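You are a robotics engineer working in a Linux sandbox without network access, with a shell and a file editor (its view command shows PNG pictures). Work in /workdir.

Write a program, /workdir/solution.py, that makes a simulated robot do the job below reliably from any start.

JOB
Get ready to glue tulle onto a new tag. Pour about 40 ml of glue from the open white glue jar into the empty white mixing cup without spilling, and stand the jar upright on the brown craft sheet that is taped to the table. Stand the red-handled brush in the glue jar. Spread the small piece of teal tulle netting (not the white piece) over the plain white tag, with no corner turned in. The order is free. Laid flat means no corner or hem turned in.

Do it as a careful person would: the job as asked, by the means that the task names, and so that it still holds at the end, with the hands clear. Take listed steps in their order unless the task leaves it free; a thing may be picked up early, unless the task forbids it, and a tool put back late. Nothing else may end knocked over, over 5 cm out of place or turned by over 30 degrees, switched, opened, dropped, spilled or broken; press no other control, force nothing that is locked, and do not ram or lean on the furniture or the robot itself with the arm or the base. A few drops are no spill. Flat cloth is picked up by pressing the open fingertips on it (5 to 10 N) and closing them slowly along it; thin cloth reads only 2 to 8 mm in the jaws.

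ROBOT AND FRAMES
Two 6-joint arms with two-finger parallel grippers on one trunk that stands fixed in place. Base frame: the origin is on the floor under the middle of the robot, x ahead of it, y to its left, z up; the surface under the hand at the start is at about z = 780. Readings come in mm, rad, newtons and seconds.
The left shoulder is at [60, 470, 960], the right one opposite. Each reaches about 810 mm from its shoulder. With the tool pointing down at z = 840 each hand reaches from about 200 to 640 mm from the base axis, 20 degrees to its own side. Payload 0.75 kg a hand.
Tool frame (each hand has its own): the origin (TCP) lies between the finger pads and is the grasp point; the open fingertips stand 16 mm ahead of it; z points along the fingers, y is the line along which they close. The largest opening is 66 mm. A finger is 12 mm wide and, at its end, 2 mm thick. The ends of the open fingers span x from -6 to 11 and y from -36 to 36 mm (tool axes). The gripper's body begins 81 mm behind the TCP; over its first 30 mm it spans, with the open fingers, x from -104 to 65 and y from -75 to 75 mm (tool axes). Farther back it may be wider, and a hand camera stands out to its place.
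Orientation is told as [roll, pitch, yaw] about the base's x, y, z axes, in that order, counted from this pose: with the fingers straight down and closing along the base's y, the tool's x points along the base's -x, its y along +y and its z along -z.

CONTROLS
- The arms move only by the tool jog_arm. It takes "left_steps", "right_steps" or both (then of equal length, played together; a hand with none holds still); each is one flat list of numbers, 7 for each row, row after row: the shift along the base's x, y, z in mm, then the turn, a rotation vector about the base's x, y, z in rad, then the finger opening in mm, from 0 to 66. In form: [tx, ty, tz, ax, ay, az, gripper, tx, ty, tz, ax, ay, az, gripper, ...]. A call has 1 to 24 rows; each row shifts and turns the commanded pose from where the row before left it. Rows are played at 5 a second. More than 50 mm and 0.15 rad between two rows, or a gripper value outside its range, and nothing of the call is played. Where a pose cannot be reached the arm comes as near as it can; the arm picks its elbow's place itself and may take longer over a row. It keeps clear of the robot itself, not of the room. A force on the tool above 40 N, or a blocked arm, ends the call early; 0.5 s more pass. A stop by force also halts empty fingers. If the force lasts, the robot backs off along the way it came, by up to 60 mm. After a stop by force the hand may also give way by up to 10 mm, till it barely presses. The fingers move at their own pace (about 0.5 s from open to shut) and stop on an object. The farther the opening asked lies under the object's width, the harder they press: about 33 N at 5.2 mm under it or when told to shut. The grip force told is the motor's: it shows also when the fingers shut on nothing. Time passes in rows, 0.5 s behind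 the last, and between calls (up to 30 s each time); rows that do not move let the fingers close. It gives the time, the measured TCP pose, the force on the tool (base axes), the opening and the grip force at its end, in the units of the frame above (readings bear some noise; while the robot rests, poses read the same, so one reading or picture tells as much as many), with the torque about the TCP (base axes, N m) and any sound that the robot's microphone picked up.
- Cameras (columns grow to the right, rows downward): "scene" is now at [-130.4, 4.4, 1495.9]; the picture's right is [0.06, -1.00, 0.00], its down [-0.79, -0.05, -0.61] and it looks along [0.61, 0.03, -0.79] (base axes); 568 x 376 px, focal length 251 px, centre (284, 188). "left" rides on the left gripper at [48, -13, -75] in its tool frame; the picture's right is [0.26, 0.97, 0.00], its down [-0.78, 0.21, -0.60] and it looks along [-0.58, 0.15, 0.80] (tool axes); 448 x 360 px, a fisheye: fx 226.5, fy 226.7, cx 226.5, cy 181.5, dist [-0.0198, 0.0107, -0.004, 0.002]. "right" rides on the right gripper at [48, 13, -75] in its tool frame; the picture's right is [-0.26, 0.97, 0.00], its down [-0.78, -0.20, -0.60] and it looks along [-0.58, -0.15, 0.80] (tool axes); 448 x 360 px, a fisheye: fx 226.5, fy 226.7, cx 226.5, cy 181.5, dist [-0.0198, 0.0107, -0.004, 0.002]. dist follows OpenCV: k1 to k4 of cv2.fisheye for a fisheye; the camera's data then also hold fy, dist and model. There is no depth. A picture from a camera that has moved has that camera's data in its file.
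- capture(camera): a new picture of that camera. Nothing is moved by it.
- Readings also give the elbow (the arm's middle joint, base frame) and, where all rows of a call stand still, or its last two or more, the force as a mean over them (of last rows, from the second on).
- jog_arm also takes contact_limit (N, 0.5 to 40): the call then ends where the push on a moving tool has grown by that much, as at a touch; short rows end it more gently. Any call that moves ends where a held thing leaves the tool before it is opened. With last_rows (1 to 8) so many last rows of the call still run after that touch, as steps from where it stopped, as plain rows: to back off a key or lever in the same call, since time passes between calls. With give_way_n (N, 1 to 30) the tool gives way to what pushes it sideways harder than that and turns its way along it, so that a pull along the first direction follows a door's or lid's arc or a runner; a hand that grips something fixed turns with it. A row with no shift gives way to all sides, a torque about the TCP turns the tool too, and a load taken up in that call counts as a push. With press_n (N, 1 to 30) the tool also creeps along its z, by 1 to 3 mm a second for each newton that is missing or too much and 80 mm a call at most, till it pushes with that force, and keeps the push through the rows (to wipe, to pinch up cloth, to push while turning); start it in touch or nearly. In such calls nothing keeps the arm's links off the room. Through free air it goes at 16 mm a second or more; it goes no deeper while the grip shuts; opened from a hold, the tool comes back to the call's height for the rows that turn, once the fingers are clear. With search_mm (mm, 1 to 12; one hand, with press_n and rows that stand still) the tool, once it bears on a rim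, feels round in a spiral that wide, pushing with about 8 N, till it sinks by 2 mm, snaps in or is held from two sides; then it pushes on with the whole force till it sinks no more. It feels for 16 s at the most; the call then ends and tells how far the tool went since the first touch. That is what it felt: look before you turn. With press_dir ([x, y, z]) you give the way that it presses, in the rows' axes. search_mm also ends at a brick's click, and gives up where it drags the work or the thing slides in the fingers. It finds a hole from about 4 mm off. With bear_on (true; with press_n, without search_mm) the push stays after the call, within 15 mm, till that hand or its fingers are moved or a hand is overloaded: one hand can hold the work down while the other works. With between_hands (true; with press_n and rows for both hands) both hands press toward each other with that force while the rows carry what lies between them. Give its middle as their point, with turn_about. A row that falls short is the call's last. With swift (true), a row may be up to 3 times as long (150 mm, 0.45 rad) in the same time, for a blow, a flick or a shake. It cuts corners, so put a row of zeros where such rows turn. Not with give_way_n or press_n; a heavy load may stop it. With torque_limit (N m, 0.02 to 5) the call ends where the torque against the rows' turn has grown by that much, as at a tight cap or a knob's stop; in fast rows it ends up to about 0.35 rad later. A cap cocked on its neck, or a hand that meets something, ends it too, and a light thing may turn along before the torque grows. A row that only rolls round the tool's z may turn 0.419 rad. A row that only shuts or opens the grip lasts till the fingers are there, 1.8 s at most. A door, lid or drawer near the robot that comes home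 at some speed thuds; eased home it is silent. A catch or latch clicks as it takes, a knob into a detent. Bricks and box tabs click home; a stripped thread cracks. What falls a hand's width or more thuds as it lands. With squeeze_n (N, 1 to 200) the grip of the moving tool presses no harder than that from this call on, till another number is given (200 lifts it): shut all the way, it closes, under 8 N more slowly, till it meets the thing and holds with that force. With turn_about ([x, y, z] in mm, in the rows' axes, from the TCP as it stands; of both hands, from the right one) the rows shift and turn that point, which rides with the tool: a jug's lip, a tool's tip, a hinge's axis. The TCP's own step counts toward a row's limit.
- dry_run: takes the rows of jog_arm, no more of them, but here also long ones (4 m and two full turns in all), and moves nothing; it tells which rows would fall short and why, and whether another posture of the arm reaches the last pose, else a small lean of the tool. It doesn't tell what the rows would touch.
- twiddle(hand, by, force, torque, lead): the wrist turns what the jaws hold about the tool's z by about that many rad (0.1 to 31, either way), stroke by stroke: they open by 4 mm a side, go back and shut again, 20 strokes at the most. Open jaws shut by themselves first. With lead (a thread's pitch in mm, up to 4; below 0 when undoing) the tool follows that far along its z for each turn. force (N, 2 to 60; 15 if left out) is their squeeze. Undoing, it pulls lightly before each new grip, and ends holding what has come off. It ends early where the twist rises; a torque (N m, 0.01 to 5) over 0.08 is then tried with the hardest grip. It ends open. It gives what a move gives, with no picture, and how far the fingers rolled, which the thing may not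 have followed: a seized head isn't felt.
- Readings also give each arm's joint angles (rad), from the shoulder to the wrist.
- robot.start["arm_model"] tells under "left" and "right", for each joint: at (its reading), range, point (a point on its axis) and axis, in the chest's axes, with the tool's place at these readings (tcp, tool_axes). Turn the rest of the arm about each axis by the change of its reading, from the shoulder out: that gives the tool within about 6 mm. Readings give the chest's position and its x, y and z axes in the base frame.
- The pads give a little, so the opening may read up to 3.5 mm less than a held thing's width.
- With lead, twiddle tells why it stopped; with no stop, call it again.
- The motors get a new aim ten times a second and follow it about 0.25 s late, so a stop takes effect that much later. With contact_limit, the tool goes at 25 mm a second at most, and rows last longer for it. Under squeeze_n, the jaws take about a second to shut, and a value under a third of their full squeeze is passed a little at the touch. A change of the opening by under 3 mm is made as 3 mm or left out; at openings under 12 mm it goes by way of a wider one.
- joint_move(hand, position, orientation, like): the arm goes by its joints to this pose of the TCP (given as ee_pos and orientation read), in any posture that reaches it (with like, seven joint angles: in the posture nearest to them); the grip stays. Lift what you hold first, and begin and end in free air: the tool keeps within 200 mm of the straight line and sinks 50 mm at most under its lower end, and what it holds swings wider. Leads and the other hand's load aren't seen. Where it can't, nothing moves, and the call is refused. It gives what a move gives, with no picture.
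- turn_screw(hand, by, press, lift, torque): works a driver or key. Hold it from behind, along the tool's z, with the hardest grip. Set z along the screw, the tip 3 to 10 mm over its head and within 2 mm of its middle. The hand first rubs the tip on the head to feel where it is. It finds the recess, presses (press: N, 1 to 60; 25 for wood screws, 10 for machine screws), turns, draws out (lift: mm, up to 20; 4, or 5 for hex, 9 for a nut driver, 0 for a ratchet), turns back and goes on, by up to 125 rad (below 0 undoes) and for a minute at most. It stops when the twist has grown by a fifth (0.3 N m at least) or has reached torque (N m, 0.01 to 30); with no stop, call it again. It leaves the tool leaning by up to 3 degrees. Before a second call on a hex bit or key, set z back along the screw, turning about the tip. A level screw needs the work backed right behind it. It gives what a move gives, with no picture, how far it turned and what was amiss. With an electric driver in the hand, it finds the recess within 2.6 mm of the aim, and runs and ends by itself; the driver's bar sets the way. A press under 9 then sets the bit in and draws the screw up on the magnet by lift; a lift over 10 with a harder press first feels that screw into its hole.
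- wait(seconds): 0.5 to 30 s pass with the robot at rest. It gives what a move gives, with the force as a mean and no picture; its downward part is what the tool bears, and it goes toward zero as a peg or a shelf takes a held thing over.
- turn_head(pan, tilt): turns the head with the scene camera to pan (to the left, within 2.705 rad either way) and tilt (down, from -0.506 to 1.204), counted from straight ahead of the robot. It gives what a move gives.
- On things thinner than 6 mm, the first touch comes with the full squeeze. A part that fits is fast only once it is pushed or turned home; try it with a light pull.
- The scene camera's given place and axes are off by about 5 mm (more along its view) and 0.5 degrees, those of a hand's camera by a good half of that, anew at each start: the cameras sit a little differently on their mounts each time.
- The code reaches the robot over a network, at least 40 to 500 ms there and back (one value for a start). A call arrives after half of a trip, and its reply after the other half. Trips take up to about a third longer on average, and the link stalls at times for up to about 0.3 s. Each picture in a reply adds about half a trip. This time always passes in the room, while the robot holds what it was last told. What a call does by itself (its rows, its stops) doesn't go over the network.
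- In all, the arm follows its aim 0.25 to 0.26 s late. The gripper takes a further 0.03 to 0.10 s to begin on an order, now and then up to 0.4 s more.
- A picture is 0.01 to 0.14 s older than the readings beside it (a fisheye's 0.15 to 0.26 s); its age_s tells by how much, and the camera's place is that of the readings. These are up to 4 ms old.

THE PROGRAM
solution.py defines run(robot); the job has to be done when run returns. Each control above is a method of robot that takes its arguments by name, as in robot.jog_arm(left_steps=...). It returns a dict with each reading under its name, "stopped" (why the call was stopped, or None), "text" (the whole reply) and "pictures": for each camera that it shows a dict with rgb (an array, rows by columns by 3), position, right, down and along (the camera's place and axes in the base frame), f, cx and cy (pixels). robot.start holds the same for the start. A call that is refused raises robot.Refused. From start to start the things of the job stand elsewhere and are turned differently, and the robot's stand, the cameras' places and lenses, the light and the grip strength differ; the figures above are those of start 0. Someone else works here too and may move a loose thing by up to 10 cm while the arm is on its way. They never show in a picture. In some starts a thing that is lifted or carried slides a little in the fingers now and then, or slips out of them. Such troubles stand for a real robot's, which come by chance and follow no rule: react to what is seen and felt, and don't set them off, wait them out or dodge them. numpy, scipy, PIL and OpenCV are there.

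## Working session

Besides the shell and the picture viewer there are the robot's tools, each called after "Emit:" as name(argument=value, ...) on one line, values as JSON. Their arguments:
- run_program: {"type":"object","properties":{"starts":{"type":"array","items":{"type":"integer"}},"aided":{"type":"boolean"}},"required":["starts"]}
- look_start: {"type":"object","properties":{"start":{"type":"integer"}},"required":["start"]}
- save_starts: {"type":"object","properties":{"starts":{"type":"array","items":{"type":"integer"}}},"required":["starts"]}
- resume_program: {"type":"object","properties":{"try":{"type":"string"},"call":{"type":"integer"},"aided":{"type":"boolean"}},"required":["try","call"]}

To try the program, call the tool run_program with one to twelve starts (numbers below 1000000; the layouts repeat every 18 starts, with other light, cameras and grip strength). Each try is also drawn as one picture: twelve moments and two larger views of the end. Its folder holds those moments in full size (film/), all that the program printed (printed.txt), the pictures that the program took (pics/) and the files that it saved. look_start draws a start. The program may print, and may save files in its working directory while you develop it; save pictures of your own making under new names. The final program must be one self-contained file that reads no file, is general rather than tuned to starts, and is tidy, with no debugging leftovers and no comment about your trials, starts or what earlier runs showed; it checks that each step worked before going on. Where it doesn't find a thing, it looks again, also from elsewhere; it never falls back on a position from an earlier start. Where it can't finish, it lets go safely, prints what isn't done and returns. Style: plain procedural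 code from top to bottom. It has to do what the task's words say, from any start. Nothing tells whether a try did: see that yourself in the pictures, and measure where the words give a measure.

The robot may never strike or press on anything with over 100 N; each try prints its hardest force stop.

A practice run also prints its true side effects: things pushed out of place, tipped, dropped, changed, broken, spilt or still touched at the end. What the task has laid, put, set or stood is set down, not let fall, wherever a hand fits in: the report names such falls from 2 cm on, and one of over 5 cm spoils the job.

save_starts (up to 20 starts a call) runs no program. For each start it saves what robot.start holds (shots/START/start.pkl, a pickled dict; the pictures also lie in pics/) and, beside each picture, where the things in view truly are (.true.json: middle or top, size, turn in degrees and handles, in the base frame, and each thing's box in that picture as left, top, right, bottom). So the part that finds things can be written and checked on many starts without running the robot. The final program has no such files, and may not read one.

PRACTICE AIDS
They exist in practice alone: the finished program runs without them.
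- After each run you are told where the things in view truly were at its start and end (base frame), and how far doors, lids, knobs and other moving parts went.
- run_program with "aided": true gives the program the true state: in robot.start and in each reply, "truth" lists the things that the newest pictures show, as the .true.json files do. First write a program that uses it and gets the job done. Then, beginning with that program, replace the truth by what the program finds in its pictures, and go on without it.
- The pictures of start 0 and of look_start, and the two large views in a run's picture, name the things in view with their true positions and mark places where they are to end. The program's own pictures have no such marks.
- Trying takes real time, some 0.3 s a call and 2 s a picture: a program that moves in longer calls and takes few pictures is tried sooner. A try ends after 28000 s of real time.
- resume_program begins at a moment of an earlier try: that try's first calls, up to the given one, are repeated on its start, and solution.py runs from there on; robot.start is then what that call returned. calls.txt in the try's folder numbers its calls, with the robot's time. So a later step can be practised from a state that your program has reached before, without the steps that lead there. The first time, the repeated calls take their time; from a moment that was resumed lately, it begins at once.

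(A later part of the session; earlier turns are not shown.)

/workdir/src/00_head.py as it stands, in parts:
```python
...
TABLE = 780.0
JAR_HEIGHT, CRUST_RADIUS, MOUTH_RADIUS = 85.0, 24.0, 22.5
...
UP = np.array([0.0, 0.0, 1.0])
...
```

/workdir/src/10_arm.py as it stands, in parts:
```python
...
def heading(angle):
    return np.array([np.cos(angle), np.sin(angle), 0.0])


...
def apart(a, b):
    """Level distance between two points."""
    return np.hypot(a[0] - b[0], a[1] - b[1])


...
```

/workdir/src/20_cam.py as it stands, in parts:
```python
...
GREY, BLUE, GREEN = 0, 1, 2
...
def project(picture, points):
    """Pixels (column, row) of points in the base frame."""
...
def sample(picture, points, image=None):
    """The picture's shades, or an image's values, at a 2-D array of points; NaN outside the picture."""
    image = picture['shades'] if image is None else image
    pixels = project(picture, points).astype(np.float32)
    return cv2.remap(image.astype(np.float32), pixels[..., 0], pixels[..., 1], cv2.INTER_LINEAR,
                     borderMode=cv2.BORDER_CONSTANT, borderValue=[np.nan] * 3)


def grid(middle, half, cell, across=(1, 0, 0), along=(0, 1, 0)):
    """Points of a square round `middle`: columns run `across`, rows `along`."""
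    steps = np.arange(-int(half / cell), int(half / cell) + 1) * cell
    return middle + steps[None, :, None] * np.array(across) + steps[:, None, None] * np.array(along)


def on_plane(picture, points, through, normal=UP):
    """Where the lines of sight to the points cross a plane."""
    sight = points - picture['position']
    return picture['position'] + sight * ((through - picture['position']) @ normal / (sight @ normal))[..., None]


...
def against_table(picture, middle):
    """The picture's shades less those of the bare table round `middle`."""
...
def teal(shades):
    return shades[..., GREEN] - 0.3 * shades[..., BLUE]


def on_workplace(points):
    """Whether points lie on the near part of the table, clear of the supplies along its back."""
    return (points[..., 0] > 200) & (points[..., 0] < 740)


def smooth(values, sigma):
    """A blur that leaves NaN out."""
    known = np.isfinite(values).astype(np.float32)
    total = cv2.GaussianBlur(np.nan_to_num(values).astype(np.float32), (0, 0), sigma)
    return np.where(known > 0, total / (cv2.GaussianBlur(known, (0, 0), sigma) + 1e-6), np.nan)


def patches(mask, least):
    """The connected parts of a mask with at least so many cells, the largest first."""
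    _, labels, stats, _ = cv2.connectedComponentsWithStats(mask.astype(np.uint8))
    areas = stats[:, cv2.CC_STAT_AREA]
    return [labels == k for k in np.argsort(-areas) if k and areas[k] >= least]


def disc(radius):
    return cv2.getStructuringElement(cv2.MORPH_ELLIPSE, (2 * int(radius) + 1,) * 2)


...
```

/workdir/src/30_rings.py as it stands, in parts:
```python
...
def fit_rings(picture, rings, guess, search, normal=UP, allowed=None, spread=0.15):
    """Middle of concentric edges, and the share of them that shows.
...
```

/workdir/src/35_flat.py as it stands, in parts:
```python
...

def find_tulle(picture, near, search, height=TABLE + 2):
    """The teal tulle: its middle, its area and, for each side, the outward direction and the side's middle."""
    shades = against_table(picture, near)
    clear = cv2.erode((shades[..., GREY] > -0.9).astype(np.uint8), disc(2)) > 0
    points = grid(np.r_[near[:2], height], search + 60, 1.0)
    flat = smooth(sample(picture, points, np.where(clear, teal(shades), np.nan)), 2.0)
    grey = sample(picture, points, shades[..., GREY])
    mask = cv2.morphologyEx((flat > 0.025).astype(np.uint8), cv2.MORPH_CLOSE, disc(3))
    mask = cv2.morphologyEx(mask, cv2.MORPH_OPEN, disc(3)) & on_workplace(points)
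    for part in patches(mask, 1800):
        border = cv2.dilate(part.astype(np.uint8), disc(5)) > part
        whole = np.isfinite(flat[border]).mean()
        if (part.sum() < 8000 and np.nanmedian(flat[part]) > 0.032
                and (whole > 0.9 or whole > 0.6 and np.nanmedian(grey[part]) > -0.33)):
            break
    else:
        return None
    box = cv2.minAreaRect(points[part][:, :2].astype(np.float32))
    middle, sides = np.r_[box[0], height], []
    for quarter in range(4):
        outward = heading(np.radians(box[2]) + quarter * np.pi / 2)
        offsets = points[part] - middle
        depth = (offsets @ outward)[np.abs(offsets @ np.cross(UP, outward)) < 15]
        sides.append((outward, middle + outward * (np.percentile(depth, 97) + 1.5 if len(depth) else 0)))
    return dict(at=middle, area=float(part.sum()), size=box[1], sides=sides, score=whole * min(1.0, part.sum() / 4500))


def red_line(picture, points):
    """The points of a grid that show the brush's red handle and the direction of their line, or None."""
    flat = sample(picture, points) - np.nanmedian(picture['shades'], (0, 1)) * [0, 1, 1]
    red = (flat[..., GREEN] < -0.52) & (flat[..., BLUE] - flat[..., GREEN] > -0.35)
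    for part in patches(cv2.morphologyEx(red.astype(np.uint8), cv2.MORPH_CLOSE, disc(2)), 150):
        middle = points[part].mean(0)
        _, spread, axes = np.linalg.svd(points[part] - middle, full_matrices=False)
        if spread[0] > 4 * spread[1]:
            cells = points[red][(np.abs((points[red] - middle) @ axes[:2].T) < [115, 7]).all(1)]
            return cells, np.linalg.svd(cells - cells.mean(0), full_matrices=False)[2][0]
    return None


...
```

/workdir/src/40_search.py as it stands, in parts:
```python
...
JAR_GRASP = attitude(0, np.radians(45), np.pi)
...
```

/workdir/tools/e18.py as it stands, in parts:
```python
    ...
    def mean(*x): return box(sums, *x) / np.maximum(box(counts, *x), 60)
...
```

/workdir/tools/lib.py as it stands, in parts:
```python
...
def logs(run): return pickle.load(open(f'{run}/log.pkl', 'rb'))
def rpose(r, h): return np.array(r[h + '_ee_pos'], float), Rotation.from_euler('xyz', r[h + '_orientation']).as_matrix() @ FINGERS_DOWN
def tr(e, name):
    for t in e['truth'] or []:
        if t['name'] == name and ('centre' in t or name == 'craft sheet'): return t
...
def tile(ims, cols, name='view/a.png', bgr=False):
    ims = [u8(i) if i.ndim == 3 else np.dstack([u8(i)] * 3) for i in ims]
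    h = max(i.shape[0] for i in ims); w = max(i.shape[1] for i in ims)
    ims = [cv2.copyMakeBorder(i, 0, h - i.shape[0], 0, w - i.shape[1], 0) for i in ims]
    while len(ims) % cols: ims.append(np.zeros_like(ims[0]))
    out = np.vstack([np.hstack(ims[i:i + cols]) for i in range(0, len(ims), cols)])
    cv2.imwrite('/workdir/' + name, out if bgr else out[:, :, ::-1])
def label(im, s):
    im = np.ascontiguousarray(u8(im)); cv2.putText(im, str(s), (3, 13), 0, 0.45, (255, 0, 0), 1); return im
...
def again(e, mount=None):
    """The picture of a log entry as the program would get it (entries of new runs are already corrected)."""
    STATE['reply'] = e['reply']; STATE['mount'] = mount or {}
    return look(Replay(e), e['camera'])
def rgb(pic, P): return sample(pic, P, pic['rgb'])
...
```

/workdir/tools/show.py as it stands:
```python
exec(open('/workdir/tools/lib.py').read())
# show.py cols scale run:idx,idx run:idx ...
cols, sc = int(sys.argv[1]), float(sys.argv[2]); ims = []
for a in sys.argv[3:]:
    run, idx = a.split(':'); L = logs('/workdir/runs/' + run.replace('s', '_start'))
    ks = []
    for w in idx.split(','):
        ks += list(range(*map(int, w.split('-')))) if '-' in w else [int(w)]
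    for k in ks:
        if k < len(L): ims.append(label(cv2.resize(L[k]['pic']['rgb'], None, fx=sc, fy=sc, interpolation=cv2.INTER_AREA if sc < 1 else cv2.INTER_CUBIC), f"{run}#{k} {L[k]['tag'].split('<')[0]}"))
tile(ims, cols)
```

```bash
cd /workdir; for d in runs/021_*; do echo $d; grep "RESULT\|STOP\|no plan\|not seen" $d/dev.txt | cut -c1-170; done; grep -v notice runs/021_start0/dev.txt | cut -c1-150; grep -v notice runs/021_start1/dev.txt | cut -c1-150
```

```text
runs/021_start0
65s#12 RESULT c 1 17 0 lean 24 real 19.7 9.9 w 1.10 shut  19.0 open 0.93 ->  cz [1, 0, 1, 3] top 9.0 open 0.96
117s#23 RESULT c 3 17 0 lean 18 real 26.6 -3.1 w 1.40 shut  21.0 open 0.83 ->  cz [7, 0, 1, 0] top 15.0 open 0.89
runs/021_start1
54s#9 RESULT e 0 12 0 lean 12 real 10.3 2.07 w 0.80 shut  18.0 open 0.94 ->  cz [14, 0, 0, 1] top 14.0 open 0.67
runs/021_start10
56s#10 RESULT e 0 12 0 lean 12 real 13.1 -0.66 w 2.00 shut  9.0 open 0.94 ->  cz [0, 0, 1, 3] top 13.0 open 0.9
runs/021_start13
60s#11 STOPPED left stopped in row 4 (left hand): the force on the tool passed its limit at 40 N (the readings are from after the stop); the commanded pose is now the mea
64s#12 RESULT c 3 12 0 lean 12 real -2.30 -0.28 w 1.30 shut  9.0 open 0.95 ->  cz [1, 2, 1, 10] top 10.0 open 0.96
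99s#22 RESULT e 0 9 0 lean 14 real 8.6 0.94 w 1.10 shut  11.0 open 0.91 ->  cz [0, 0, 0, 8] top 11.0 open 0.66
runs/021_start4
73s#11 RESULT c 3 17 0 lean 24 real 1.52 -7.8 w 1.60 shut  15.0 open 0.75 ->  cz [3, 0, 0, 1] top 14.0 open 0.85
runs/021_start5
49s#9 RESULT e 0 12 0 lean 12 real 12.0 -0.02 w 1.00 shut  9.0 open 0.91 ->  cz [1, 0, 2, 1] top 9.0 open 0.96
104s#20 RESULT c 1 12 0 lean 18 real 9.3 1.13 w 1.00 shut  10.0 open 0.94 ->  cz [1, 4, 1, 10] top 10.0 open 0.94
runs/021_start6
69s#15 RESULT e 0 12 0 lean 12 real 13.9 4.0 w 0.70 shut  9.0 open 0.94 ->  cz [0, 0, 0, 0] top 11.0 open 0.67
runs/021_start7
27s#6 RESULT e 0 9 0 lean 14 real 10.9 4.7 w 0.00 shut  12.0 open 0.92 ->  cz [0, 1, 1, 4] top 11.0 open 0.96
60s#13 STOPPED left stopped in row 5 (left hand): the force on the tool passed its limit at 40 N (the readings are from after the stop); the commanded pose is now the mea
61s#13 STOPPED left stopped in row 5 (left hand): the force on the tool passed its limit at 40 N (the readings are from after the stop); the commanded pose is now the mea
81s#17 RESULT c 1 17 0 lean 22 real 5.1 11.5 w 0.70 shut  9.0 open 0.94 ->  cz [0, 4, 1, 6] top 10.0 open 0.95
84s#17 STOPPED left stopped in row 9 (left hand): the force on the tool passed its limit at 40 N (the readings are from after the stop); the commanded pose is now the mea
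runs/021_start8
63s#11 RESULT c 3 12 0 lean 12 real -5.0 -2.98 w 1.60 shut  19.0 open 0.78 ->  cz [9, 1, 8, 2] top 12.0 open 0.93
runs/021_start9
47s#10 RESULT e 0 9 0 lean 22 real 9.7 -0.09 w 1.10 shut  11.0 open 0.93 ->  cz [0, 1, 1, 3] top 10.0 open 0.96
95s#21 RESULT c 1 17 0 lean 26 real -4.1 -1.06 w 1.40 shut  13.0 open 0.89 ->  cz [0, 1, 0, 6] top 11.0 open 0.93
28s#5   down z 6.7 F [9.7 -14.7 5.8] miss out/side -3.5 9.6 True T[494.0 0.00 782.0] cz [2, 2, 3, 3] top 10.0 open 1.0
34s#6   down z 6.4 F [13.9 -19.0 8.6] miss out/side -3.6 11.2 True T[488.0 2.00 782.0] cz [2, 2, 2, 3] top 9.0 open 1.0
40s#7   down z 6.2 F [10.3 -14.2 8.2] miss out/side -2.75 9.9 True T[475.0 7.0 782.0] cz [2, 2, 2, 3] top 9.0 open 1.0
44s#8   shut 1.10 [0.10 -0.90 0.30] [-2.80 6.3 6.4] T[471.0 -3.0 785.0] cz [0, 0, 15, 1] top 19.0 open 0.93
50s#9   hang 1.10 T[514.0 52.0 862.0] cz [59, 107, 108, 37] top 115.0 open 0.33
59s#10   laid 1.10 T[467.0 -11.0 783.0] cz [2, 2, 1, 3] top 9.0 open 0.93
61s#11   open T[469.0 -8.0 783.0] cz [2, 0, 1, 3] top 10.0 open 0.97
65s#12 RESULT c 1 17 0 lean 24 real 19.7 9.9 w 1.10 shut  19.0 open 0.93 ->  cz [1, 0, 1, 3] top 9.0 open 0.96
79s#16   down z 4.2 F [-8.6 10.3 6.8] miss out/side 21.2 -1.79 True T[469.0 -8.0 783.0] cz [2, 0, 1, 3] top 10.0 open 0.96
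86s#17   down z 4.8 F [8.6 -8.9 7.7] miss out/side -10.3 -2.24 True T[465.0 -20.0 782.0] cz [1, 0, 1, 0] top 9.0 open 0.99
92s#18   down z 4.6 F [6.0 -7.8 7.8] miss out/side -9.6 -3.1 True T[470.0 -11.0 782.0] cz [1, 0, 0, 0] top 9.0 open 0.99
97s#19   shut 1.40 [0.40 0.10 0.00] [5.6 -5.9 7.9] T[478.0 -6.0 784.0] cz [13, 0, 1, 0] top 21.0 open 0.83
102s#20   hang 1.40 T[427.0 -50.0 868.0] cz [86, 43, 88, 112] top 125.0 open 0.26
111s#21   laid 1.40 T[485.0 -1.00 785.0] cz [11, 0, 1, 1] top 19.0 open 0.83
113s#22   open T[484.0 -3.0 784.0] cz [7, 0, 1, 0] top 15.0 open 0.9
117s#23 RESULT c 3 17 0 lean 18 real 26.6 -3.1 w 1.40 shut  21.0 open 0.83 ->  cz [7, 0, 1, 0] top 15.0 open 0.89
26s#4   down z -3.8 F [-4.4 6.6 8.2] miss out/side 1.72 2.07 True T[441.0 -52.0 782.0] cz [0, 1, 1, 3] top 11.0 open 0.99
31s#5   shut 0.80 [-1.00 -0.60 -0.10] [-1.10 0.60 8.7] T[433.0 -54.0 783.0] cz [18, 1, 1, 3] top 18.0 open 0.94
36s#6   hang 0.80 T[461.0 -17.0 845.0] cz [110, 80, 17, 55] top 110.0 open 0.24
47s#7   laid 0.80 T[423.0 -49.0 784.0] cz [24, 0, 0, 0] top 24.0 open 0.64
49s#8   open T[422.0 -48.0 784.0] cz [14, 0, 0, 1] top 14.0 open 0.67
54s#9 RESULT e 0 12 0 lean 12 real 10.3 2.07 w 0.80 shut  18.0 open 0.94 ->  cz [14, 0, 0, 1] top 14.0 open 0.67
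```

```bash
cd /workdir && for s in 5 6 7 9 10 13; do echo s$s; grep -v notice runs/021_start$s/dev.txt | awk '/RESULT e/{print buf $0; buf=""; next} /RESULT c/{buf=""; next} {buf=buf $0 "\n"}' | cut -c1-135; done
```

```text
s5
24s#4   down z -1.02 F [-14.6 16.9 7.1] miss out/side -0.00 -0.02 True T[490.0 -1.00 783.0] cz [0, 1, 2, 2] top 11.0 open 1.0
29s#5   shut 1.00 [1.20 -1.50 -0.30] [-18.1 20.3 7.4] T[482.0 -3.0 782.0] cz [0, 3, 3, 4] top 9.0 open 0.91
33s#6   hang 1.00 T[509.0 24.0 859.0] cz [106, 115, 53, 39] top 115.0 open 0.31
43s#7   laid 1.00 T[476.0 -5.0 783.0] cz [3, 0, 3, 3] top 11.0 open 0.94
45s#8   open T[479.0 -5.0 783.0] cz [1, 0, 2, 2] top 9.0 open 0.96
49s#9 RESULT e 0 12 0 lean 12 real 12.0 -0.02 w 1.00 shut  9.0 open 0.91 ->  cz [1, 0, 2, 1] top 9.0 open 0.96
s6
41s#10   down z -0.02 F [6.2 -8.5 8.0] miss out/side -1.85 4.0 True T[441.0 -53.0 783.0] cz [0, 1, 1, 3] top 10.0 open 1.0
46s#11   shut 0.70 [0.30 0.30 0.40] [-17.7 24.7 6.5] T[434.0 -57.0 783.0] cz [0, 1, 1, 4] top 9.0 open 0.94
51s#12   hang 0.50 T[451.0 -6.0 834.0] cz [92, 70, 8, 39] top 92.0 open 0.31
62s#13   laid 0.50 T[426.0 -42.0 784.0] cz [0, 0, 0, 1] top 10.0 open 0.65
65s#14   open T[426.0 -42.0 784.0] cz [0, 0, 0, 0] top 11.0 open 0.67
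69s#15 RESULT e 0 12 0 lean 12 real 13.9 4.0 w 0.70 shut  9.0 open 0.94 ->  cz [0, 0, 0, 0] top 11.0 open 0.67
s7
22s#4   down z -2.60 F [-0.30 0.40 9.8] miss out/side -1.92 4.7 True T[441.0 -51.0 783.0] cz [0, 1, 1, 2] top 10.0 open 0.99
25s#5   shut 0.00 [-0.10 -0.50 0.00] [1.70 -1.60 8.7] T[434.0 -53.0 784.0] cz [2, 1, 1, 4] top 12.0 open 0.92
27s#6 RESULT e 0 9 0 lean 14 real 10.9 4.7 w 0.00 shut  12.0 open 0.92 ->  cz [0, 1, 1, 4] top 11.0 open 0.96
s9
19s#4   down z 0.89 F [-1.00 3.6 8.0] miss out/side 2.13 1.03 True T[491.0 -51.0 783.0] cz [0, 1, 1, 3] top 11.0 open 1.0
24s#5   down z 1.09 F [12.0 -11.5 7.2] miss out/side -0.65 -0.09 True T[492.0 -51.0 783.0] cz [0, 1, 1, 3] top 11.0 open 0.99
28s#6   shut 1.10 [2.60 -2.30 -0.10] [-0.80 0.00 7.9] T[485.0 -54.0 783.0] cz [4, 2, 0, 3] top 11.0 open 0.93
32s#7   hang 0.70 T[510.0 -19.0 839.0] cz [91, 91, 29, 32] top 91.0 open 0.49
42s#8   laid 0.70 T[478.0 -62.0 783.0] cz [1, 1, 1, 4] top 10.0 open 0.94
44s#9   open T[480.0 -63.0 783.0] cz [0, 0, 1, 3] top 10.0 open 0.96
47s#10 RESULT e 0 9 0 lean 22 real 9.7 -0.09 w 1.10 shut  11.0 open 0.93 ->  cz [0, 1, 1, 3] top 10.0 open 0.96
s10
21s#4   down z -0.02 F [-5.7 7.0 8.3] miss out/side 2.88 -0.02 True T[441.0 -51.0 783.0] cz [0, 2, 2, 3] top 12.0 open 0.99
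26s#5   down z 0.08 F [-11.6 13.6 5.1] miss out/side -1.14 -0.66 True T[442.0 -55.0 782.0] cz [0, 1, 1, 4] top 11.0 open 1.0
36s#6   shut 2.00 [1.10 -0.50 0.20] [9.0 -14.6 9.0] T[437.0 -56.0 784.0] cz [2, 0, 0, 3] top 9.0 open 0.94
40s#7   hang 0.00 T[436.0 -53.0 784.0] cz [0, 2, 0, 3] top 11.0 open 0.9
49s#8   laid 0.00 T[417.0 -60.0 784.0] cz [0, 1, 0, 3] top 12.0 open 0.89
53s#9   open T[415.0 -58.0 784.0] cz [0, 1, 1, 4] top 12.0 open 0.91
56s#10 RESULT e 0 12 0 lean 12 real 13.1 -0.66 w 2.00 shut  9.0 open 0.94 ->  cz [0, 0, 1, 3] top 13.0 open 0.9
s13
77s#17   down z 2.80 F [4.2 -5.9 6.4] miss out/side 0.36 0.94 True T[437.0 -56.0 783.0] cz [1, 1, 1, 10] top 10.0 open 0.98
80s#18   shut 1.10 [1.80 -1.30 0.10] [10.6 -15.1 8.9] T[430.0 -54.0 784.0] cz [0, 5, 1, 11] top 11.0 open 0.91
85s#19   hang 1.10 T[451.0 -14.0 834.0] cz [93, 71, 9, 42] top 93.0 open 0.36
93s#20   laid 1.10 T[419.0 -49.0 784.0] cz [2, 0, 0, 8] top 14.0 open 0.62
95s#21   open T[419.0 -49.0 785.0] cz [1, 0, 0, 8] top 12.0 open 0.65
99s#22 RESULT e 0 9 0 lean 14 real 8.6 0.94 w 1.10 shut  11.0 open 0.91 ->  cz [0, 0, 0, 8] top 11.0 open 0.66
```

```bash
cd /workdir
grep "tilt\|POUR\|jar \|JAR\|TROUBLE\|pinch" runs/020_start4/dev.txt | cut -c1-120 | tail -32; python3 - <<'E'
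exec(open('/workdir/tools/lib.py').read())
ims=[]
for r,ks in [('020_start1',[86,99,100,102,103,104]),('020_start3',[44,55,56,58,59,60])]:
    L=logs('runs/'+r)
    for k in ks: ims.append(label(cv2.resize(L[k]['pic']['rgb'][0:240,130:330],None,fx=1.55,fy=1.55,interpolation=cv2.INTER_CUBIC),f'{r} {k}'))
print(tr(L[60],'mixing cup'), tr(L[60],'glue jar'))
tile(ims,6)
E
```

```text
336s#77   grip [2.13 0.51 1.33] 0.23 53.3 J[372.0 447.0 874.0] tilt 50
336s#77 tilt 50.0 volume 0.00 0.55
340s#78   grip [2.22 0.35 0.86] 0.23 53.3 J[372.0 448.0 875.0] tilt 51
340s#78 tilt 52.5 volume 0.00 0.51
343s#79   grip [1.76 0.34 1.08] 0.23 53.3 J[372.0 448.0 875.0] tilt 54
343s#79 tilt 55.0 volume 0.00 0.47
346s#80   grip [2.23 0.55 1.44] 0.22 53.3 J[370.0 449.0 874.0] tilt 57
346s#80 tilt 57.5 volume 0.00 0.51
349s#81   grip [1.33 0.36 1.18] 0.21 53.3 J[371.0 448.0 873.0] tilt 59
349s#81 tilt 60.0 volume 0.00 0.56
352s#82   grip [1.77 0.53 1.28] 0.18 53.3 J[372.0 447.0 874.0] tilt 62
352s#82 tilt 62.5 volume 7.9 0.49
355s#83   grip [2.03 0.31 1.08] 0.20 53.0 J[372.0 448.0 874.0] tilt 64
355s#83 tilt 65.0 volume 20.9 0.58
358s#84   grip [1.48 0.58 1.59] 0.19 53.0 J[370.0 447.0 874.0] tilt 67
358s#84 tilt 67.5 volume 17.1 0.46
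361s#85   grip [1.70 0.63 1.56] 0.19 53.0 J[371.0 447.0 873.0] tilt 69
361s#85 tilt 70.0 volume 28.9 0.52
364s#86   grip [1.73 0.72 1.55] 0.20 53.0 J[369.0 447.0 874.0] tilt 72
364s#86 tilt 72.5 volume 39.2 0.48
370s#87 POURED (52.4, 0.72)
374s#88 POURED (52.1, 0.69)
395s#88 jar down J[624.0 164.0 823.0] tilt 0
401s#89 JAR J[624.0 166.0 823.0] tilt 0
429s#92 brush shut 6.0 B[339.0 -59.0 786.0] tilt 92 z [776.0, 795.0]
456s#94   sights (([0.71 -0.61 -0.35], -4.6, 71.4, [-0.31 0.17 -0.93]), ([0.31 -0.91 -0.27], -3.9, 75.2, [-0.29 0.18 -0.
462s#95 brush in B[629.0 161.0 879.0] tilt 18 z [789.0, 968.0] J[624.0 166.0 823.0] tilt 0 miss[2.22 -2.03]
472s#96 BRUSH None B[640.0 156.0 865.0] tilt 30 z [782.0, 948.0] J[624.0 166.0 823.0] tilt 0
472s#96 TROUBLE the brush doesn't stand in the jar
514s#107 TROUBLE the brush was not found
548s#118 TROUBLE the brush was not found
583s#129 TROUBLE the brush was not found
{'name': 'mixing cup', 'centre': [300.0, 343.0, 805.0], 'size': [80.0, 78.0, 51.0], 'yaw': -153.0, 'tilt': 0, 'foot_top_z': [780.0, 831.0]} {'name': 'glue jar', 'centre': [320.0, 390.0, 881.0], 'size': [68.0, 67.0, 85.0], 'yaw': -91.0, 'tilt': 39, 'foot_top_z': [821.0, 940.0]}
```

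View /workdir/view/a.png

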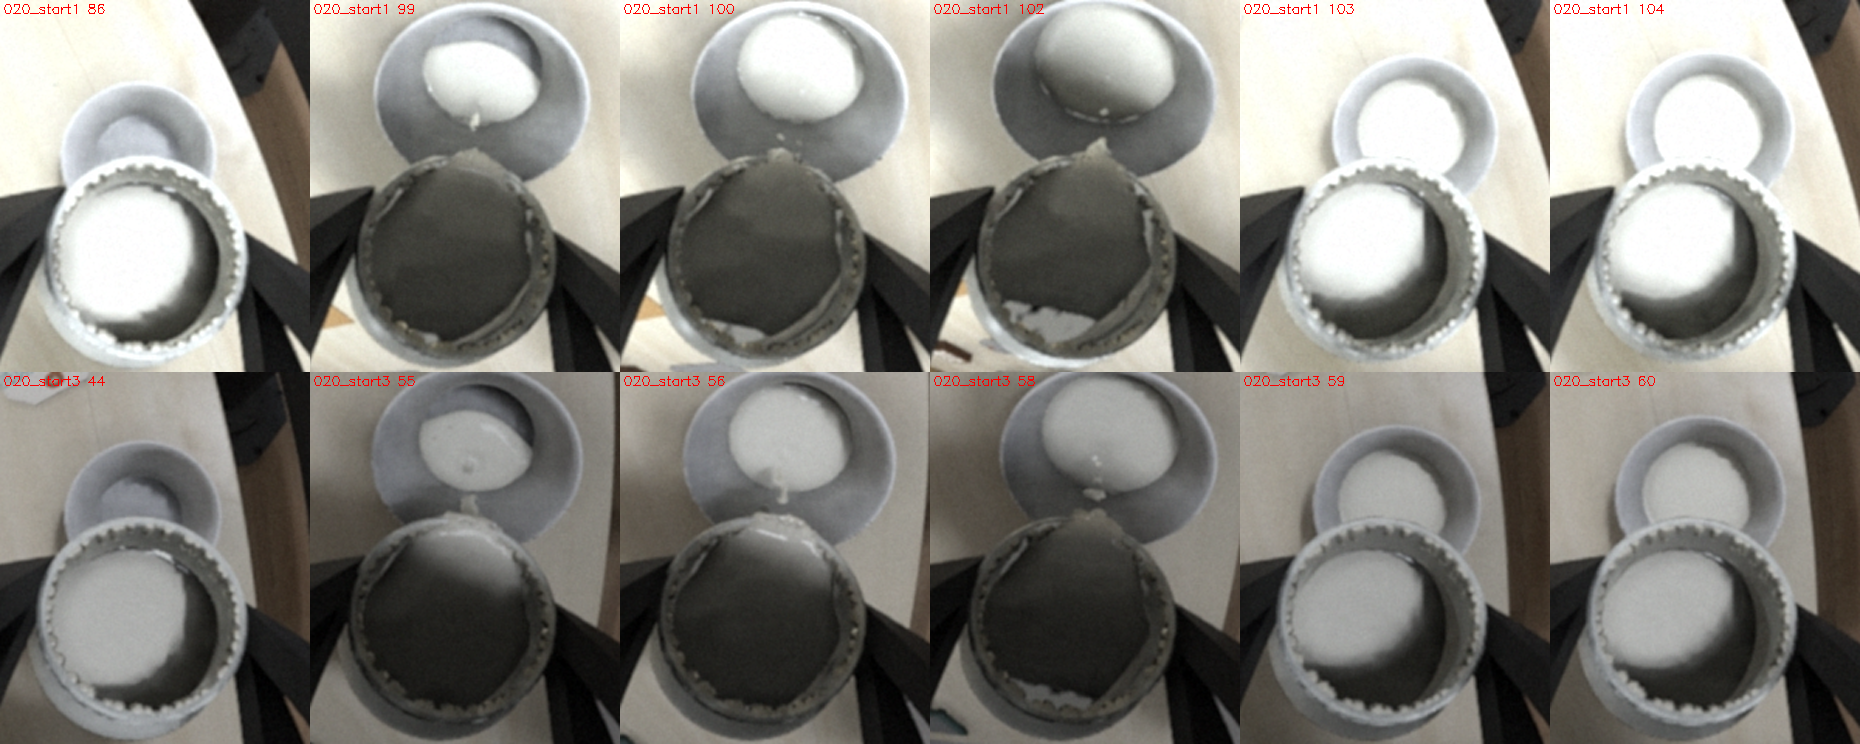

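```bash
cd /workdir && python3 - <<'E'
exec(open('/workdir/tools/lib.py').read())
for r in ('020_start0','020_start1','020_start3','020_start4'):
    print(r); out=[]
    for k,e in enumerate(logs('runs/'+r)):
        w=e['reply']['left_gripper_width']; t=tr(e,'glue jar')
        if 45<w<60 and t:
            p,a=rpose(e['reply'],'left'); up=a@JAR_GRASP.T@UP
            m=JAR_GRASP@a.T@(np.array(t['centre'])-p)
            out.append(f"{k}:{np.degrees(np.arccos(up[2])):.0f}/{t['tilt']} w{w} {m[0]:.0f},{m[2]:.0f}")
    print(' | '.join(out[::2] if r!='020_start0' else out))
E
```

```text
020_start0
71:1/4 w53.6 1,-33 | 72:8/9 w53.6 1,-31 | 73:10/10 w53.6 -0,-31 | 74:11/10 w53.1 1,-35 | 75:9/8 w53.1 4,-34 | 76:10/9 w53.1 -1,-34 | 77:9/8 w53.1 5,-33 | 78:10/9 w53.1 3,-34 | 79:10/9 w53.1 3,-34 | 80:11/11 w53.1 -1,-36 | 81:9/8 w53.1 -3,-35 | 82:11/13 w53.1 -4,-41 | 83:10/14 w53.1 -7,-45 | 89:1/4 w53.8 1,-33 | 90:9/9 w53.6 3,-32 | 91:10/10 w53.6 2,-33 | 92:10/11 w53.6 1,-33 | 93:9/10 w53.6 5,-31 | 94:10/11 w53.4 -1,-33 | 95:9/7 w53.1 7,-34 | 96:10/4 w53.3 7,-41 | 97:10/2 w53.1 7,-48 | 98:9/1 w53.1 5,-47 | 99:11/5 w53.1 3,-53 | 100:10/5 w53.1 -0,-58 | 112:1/2 w53.4 -3,-34 | 113:8/7 w53.4 3,-31 | 114:10/8 w53.4 3,-32 | 115:11/9 w53.4 2,-32 | 116:9/8 w53.4 2,-32 | 117:9/8 w53.4 5,-31 | 118:10/9 w53.4 -0,-32 | 119:9/8 w53.4 4,-31 | 120:10/9 w53.4 3,-33 | 121:10/9 w53.0 -1,-35 | 122:9/7 w53.0 -4,-34 | 123:12/10 w52.2 -6,-39 | 124:10/10 w52.2 -8,-44
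020_start1
84:1/3 w53.7 -3,-36 | 86:30/27 w53.2 5,-38 | 88:38/35 w53.2 6,-38 | 90:43/39 w53.2 7,-37 | 92:48/44 w53.2 7,-38 | 94:53/49 w53.2 8,-37 | 96:57/54 w53.2 9,-37 | 98:62/58 w53.2 9,-36 | 100:67/63 w53.2 9,-36 | 102:73/68 w53.2 10,-36 | 104:38/31 w53.2 8,-38
020_start3
42:1/2 w54.0 3,-37 | 44:30/31 w54.0 4,-39 | 46:37/39 w54.0 4,-39 | 48:43/44 w54.0 4,-39 | 50:48/49 w54.0 4,-39 | 52:53/54 w54.0 4,-39 | 54:57/58 w54.0 4,-39 | 56:62/64 w54.0 5,-40 | 58:68/69 w54.0 5,-39 | 60:38/39 w54.0 4,-39
020_start4
68:1/2 w53.3 4,-46 | 70:30/29 w53.3 2,-44 | 72:37/36 w53.3 2,-44 | 74:42/41 w53.3 1,-45 | 76:48/47 w53.3 -0,-45 | 78:52/51 w53.3 -0,-44 | 80:58/57 w53.3 -1,-45 | 82:63/62 w53.3 -2,-45 | 84:68/67 w53.0 -2,-45 | 86:73/72 w53.0 -2,-45 | 88:38/37 w53.0 1,-45
```

```bash
cd /workdir && python3 tools/show.py 4 1 020s1:109,111,112 020s3:70 020s1:12,27 020s3:17 020s4:96
```

```text
(no output)
```

View /workdir/view/a.png

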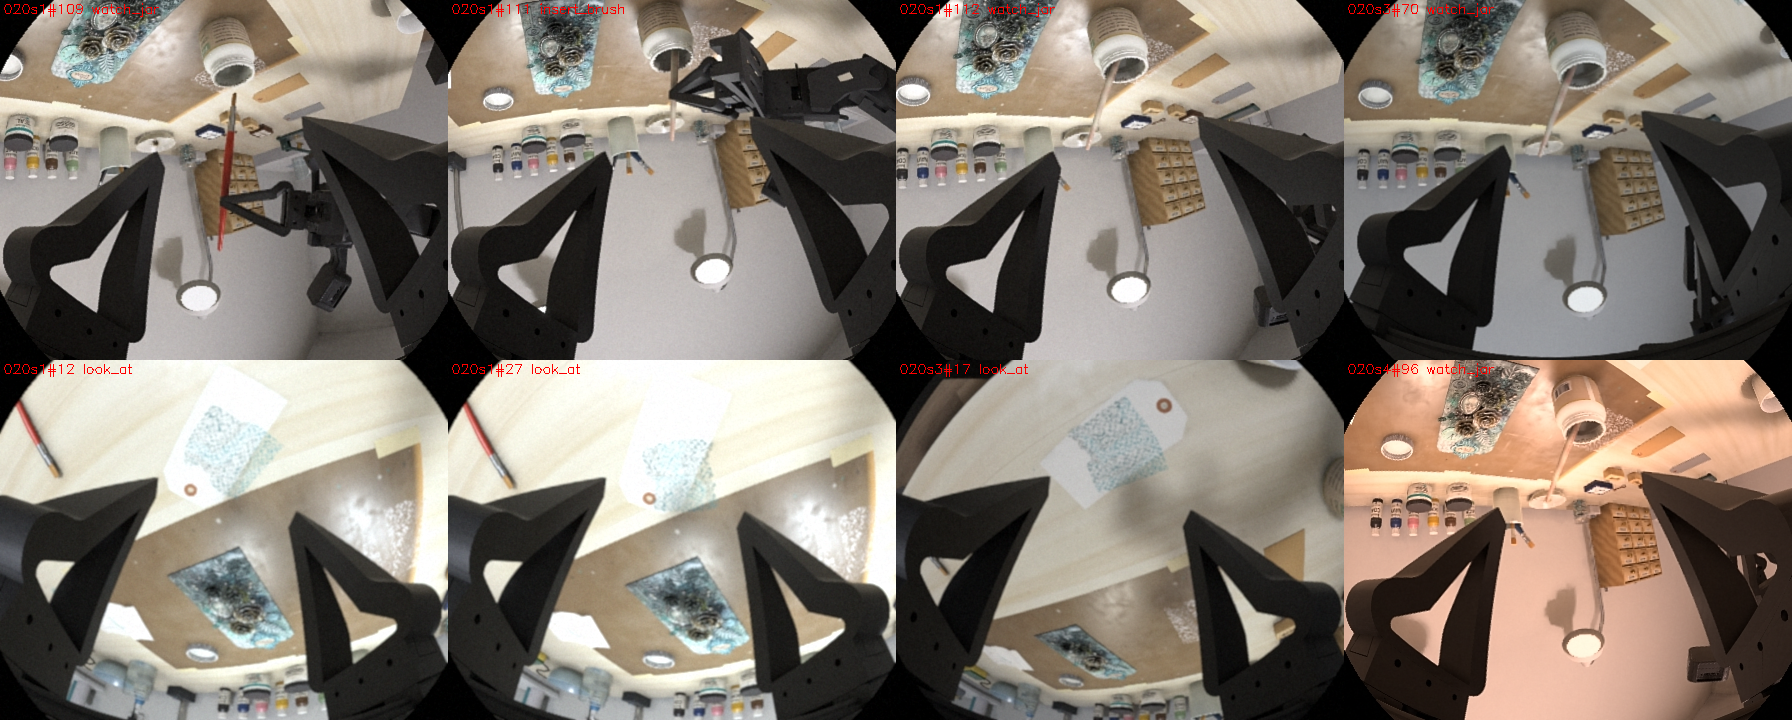

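```bash
cd /workdir && cat > /tmp/t7.py <<'E'
exec(open('/workdir/tools/lib.py').read())
ims=[]
for r,ks in [('020_start1',[109,112]),('020_start3',[68,70]),('020_start4',[94,96]),('020_start0',[145,147])]:
    L=logs('runs/'+r)
    for k in ks:
        e=L[k]; pic=again(e); m=np.array(tr(e,'glue jar')['centre'])+[0,0,42]
        m,share=fit_rings(pic, [(pic['shades'][..., GREY], MOUTH_RADIUS, 0.03)], m, 60, spread=0.1)
        P=grid(m,40,0.5); f=sample(pic,P); inside=np.linalg.norm(P-m,axis=2)<25
        g=smooth(f[...,GREEN],2); d=np.median(g[inside])-g
        print(r,k,round(share,2),np.round(np.percentile(d[inside],[90,95,97,99]),3).tolist())
        ims+=[rgb(pic,P),d*700*inside]
tile(ims,8,'view/b.png')
ims=[]
for r,ks in [('020_start1',[6,12,27]),('020_start3',[17]),('020_start0',[6])]:
    L=logs('runs/'+r)
    for k in ks:
        e=L[k]; pic=again(e); c=np.array(tr(e,'tulle piece')['centre']); sh=against_table(pic,c); P=grid(c,90,1.0)
        g=sh[...,GREY]; tex=np.sqrt(smooth((g-smooth(g,2))**2,2.5))
        ims+=[rgb(pic,P),smooth(sample(pic,P,teal(sh)),2)*2000+60,sample(pic,P,sh[...,GREEN])*1200+60,sample(pic,P,sh[...,BLUE])*700+60,sample(pic,P,tex)*5000]
tile(ims,10)
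a=cv2.imread('view/a.png'); b=cv2.imread('view/b.png'); b=cv2.copyMakeBorder(b,0,0,0,a.shape[1]-b.shape[1],0); cv2.imwrite('view/a.png',np.vstack([b,a]))
E
python3 /tmp/t7.py
```

```text
020_start1 109 0.78 [0.016, 0.025, 0.03, 0.038]
020_start1 112 0.72 [0.073, 0.087, 0.093, 0.111]
020_start3 68 0.78 [0.015, 0.017, 0.019, 0.027]
020_start3 70 0.76 [0.087, 0.12, 0.131, 0.158]
020_start4 94 0.73 [0.019, 0.024, 0.028, 0.039]
020_start4 96 0.72 [0.074, 0.091, 0.095, 0.106]
020_start0 145 0.75 [0.018, 0.044, 0.09, 0.176]
020_start0 147 0.73 [0.058, 0.094, 0.108, 0.118]
```

View /workdir/view/a.png

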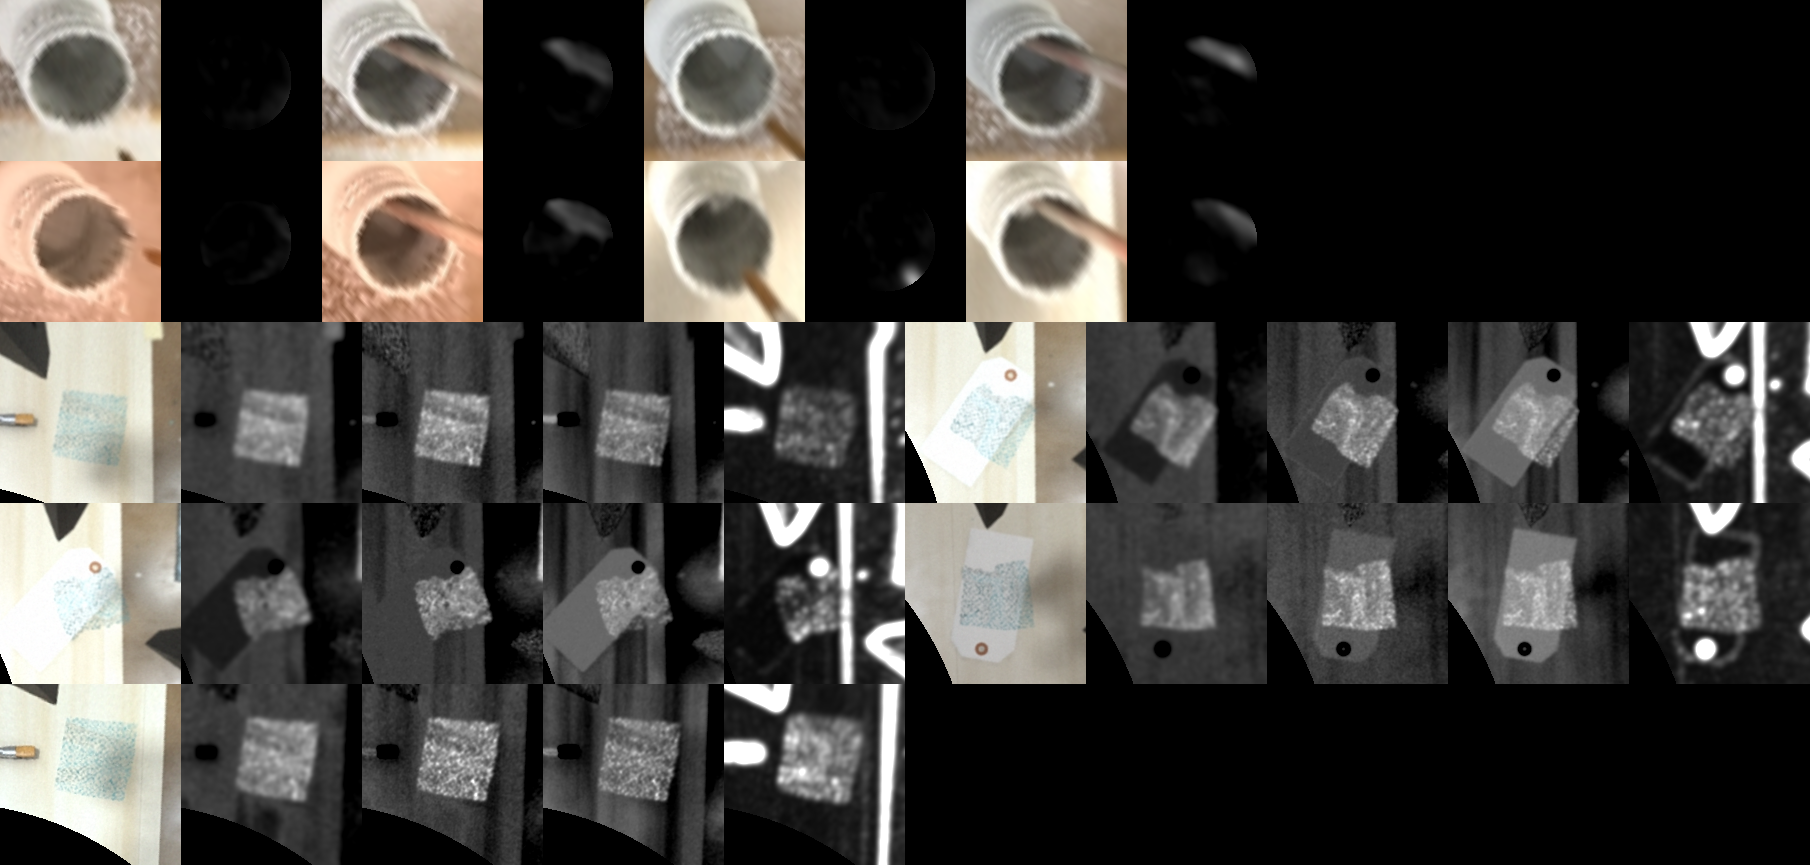

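```bash
cd /workdir && python3 - <<'E'
p='src/35_flat.py'; s=open(p).read()
a=s.index('def find_tulle'); b=s.index('def red_line')
s=s[:a]+'''def find_tulle(picture, near, search):
    """The teal tulle: its middle, its area and, for each side, the outward direction and the side's middle."""
    def solid(mask):
        return cv2.morphologyEx(cv2.morphologyEx(mask.astype(np.uint8), cv2.MORPH_CLOSE, disc(3)), cv2.MORPH_OPEN, disc(5))

    shades = against_table(picture, near)
    clear = cv2.erode((shades[..., GREY] > -0.9).astype(np.uint8), disc(2)) > 0
    points = grid(np.r_[near[:2], TABLE + 2], search + 60, 1.0)
    flat = smooth(sample(picture, points, np.where(clear, teal(shades), np.nan)), 2.0)
    for rough in patches(solid(flat > 0.013) & on_workplace(points), 2400):
        strength = np.nanpercentile(flat[rough], 60)
        part = max(patches(solid(rough & (flat > 0.42 * strength)), 1), key=np.sum, default=rough)
        whole = np.isfinite(flat[cv2.dilate(part.astype(np.uint8), disc(5)) > part]).mean()
        middle, size, angle = cv2.minAreaRect(points[part][:, :2].astype(np.float32))
        if strength > 0.021 and whole > 0.75 and 2400 < part.sum() and max(size) < 100 and middle[0] < 630:
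            break
    else:
        return None
    middle, sides = np.r_[middle, TABLE + 2], []
    for quarter in range(4):
        outward = heading(np.radians(angle) + quarter * np.pi / 2)
        offsets = points[part] - middle
        depth = (offsets @ outward)[np.abs(offsets @ np.cross(UP, outward)) < 15]
        sides.append((outward, middle + outward * (np.percentile(depth, 97) + 1.5 if len(depth) else 0)))
    return dict(at=middle, area=float(part.sum()), sides=sides, score=whole * min(1.0, part.sum() / 4500) + strength)


'''+s[b:]
open(p,'w').write(s)
E
cat > tools/ev_tulle.py <<'E'
exec(open('/workdir/tools/lib.py').read())
for r in sorted(sum([glob.glob('/workdir/runs/'+p) for p in sys.argv[1:]],[])):
    out=[]; L=logs(r); last=None
    for k,e in enumerate(L):
        T=[t for t in e['truth'] or [] if t['name']=='tulle piece' and 'centre' in t and t['centre'][0]<570]
        if e['camera']=='scene' or e['reply'][e['camera']+'_gripper_width']<60 or 'jar' in (e['tag'] or '') : continue
        if len(out)>22: break
        pic=again(e); c=on_plane(pic,pic['position']+pic['along']-0.4*pic['down'],np.array([0,0,780.]))
        f=find_tulle(pic,c,230)
        if T:
            u=project(pic,T[0]['centre']); vis=15<u[1]<170 and 70<u[0]<380 and np.linalg.norm(pic['position']-T[0]['centre'])<400
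        if f and T and apart(f['at'],T[0]['centre'])<40: out.append(f"{k}:{f['area']/T[0]['lies_open']/100:.0f}/{f['score']:.2f}")
        elif f: out.append(f"{k}:FALSE{f['at'][:2]}/{f['score']:.2f}")
        elif T and vis: out.append(f'{k}:MISS')
    print(r[-11:],' '.join(out))
E
python3 tools/ev_tulle.py '020_*' '018_*' '021_*'
```

```text
018_start20 3:57/1.03 4:49/1.05 5:33/0.59 6:MISS
018_start21 3:47/1.03 4:52/1.04 5:MISS
018_start22 2:50/0.96 3:58/1.03 4:55/1.04 5:MISS
018_start23 3:44/1.00 4:53/1.04 5:MISS 6:53/1.03
018_start26 3:55/1.03 4:51/1.05 5:MISS
018_start27 3:54/1.03 4:51/1.04 5:37/0.68
018_start29 3:56/1.04 4:52/1.04 5:MISS
018_start33 2:55/1.03 3:53/1.03 4:55/1.05 5:MISS 6:MISS 7:55/1.04
018_start34 2:51/1.01 3:44/1.00 4:50/1.04 5:MISS 6:52/1.04
018_start35 3:48/1.03 4:49/1.05 5:48/0.82 6:MISS 7:45/1.03
/020_start0 3:MISS 5:MISS 6:57/1.04 65:48/0.63 129:50/0.68 130:59/0.81 133:MISS 136:MISS 139:MISS
/020_start1 3:48/1.04 5:49/1.04 6:49/1.04 12:49/0.97 13:39/0.78 14:46/0.92 15:MISS 16:53/1.03 17:28/0.58 18:49/0.97 19:MISS 20:51/1.00 21:50/1.00 27:45/0.80 28:44/0.78 29:43/0.76 30:38/0.67 31:37/0.66 32:MISS 36:42/0.74 37:43/0.77 47:33/0.59 48:MISS
/020_start3 5:MISS 8:52/1.04 9:51/1.04 11:52/1.04 17:50/1.01 18:48/0.97 76:53/1.03 78:50/0.98 79:50/0.99 87:52/1.02 89:51/1.00 90:51/1.00 98:52/1.01 100:51/0.99 101:50/0.99
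/020_start4 5:52/1.04 6:55/1.05 18:53/1.03 24:FALSE[ 601.5 -314. ]/0.60 49:FALSE[ 600.3 -315.5]/0.60 102:59/1.02 103:57/1.02 104:53/1.03 105:51/1.04 113:58/1.02 114:55/1.02 115:53/1.03 116:51/1.04 124:58/1.02 125:57/1.02 126:53/1.03 127:51/1.04
/021_start0 0:57/1.04 1:57/1.04 13:57/1.04
/021_start1 0:48/1.04 1:49/1.05
021_start10 0:MISS 1:MISS
021_start13 0:53/1.04 1:54/1.04 13:53/1.04
/021_start4 0:57/1.05 1:55/1.05
/021_start5 0:52/1.05 1:53/1.05 10:52/1.05
/021_start6 0:MISS 1:MISS 2:45/1.02 3:53/1.04 5:MISS 6:51/0.84 7:MISS
/021_start7 0:50/1.04 1:52/1.05 7:50/1.05
/021_start8 0:53/1.05 1:52/1.05
/021_start9 0:52/1.05 1:52/1.05 11:51/1.05
```

```bash
cd /workdir && cat > /tmp/t8.py <<'E'
exec(open('/workdir/tools/lib.py').read())
ims=[]
for r,k in [('021_start10',0),('021_start6',0),('021_start6',1),('021_start6',5),('020_start0',3),('020_start0',5),('020_start3',5),('020_start1',19)]:
    L=logs('runs/'+r); e=L[k]; pic=again(e); c=np.array([t for t in e['truth'] if t['name']=='tulle piece' and 'centre' in t and t['centre'][0]<570][0]['centre'])
    n=on_plane(pic,pic['position']+pic['along']-0.4*pic['down'],np.array([0,0,780.]))
    sh=against_table(pic,n); P=grid(c,110,1.0); f=smooth(sample(pic,P,teal(sh)),2)
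    ims+=[label(rgb(pic,P),f'{r[-7:]} {k}'),f*2000+60,(f>0.013)*128+(f>0.025)*127]
tile(ims,6)
E
python3 /tmp/t8.py
```

```text
(no output)
```

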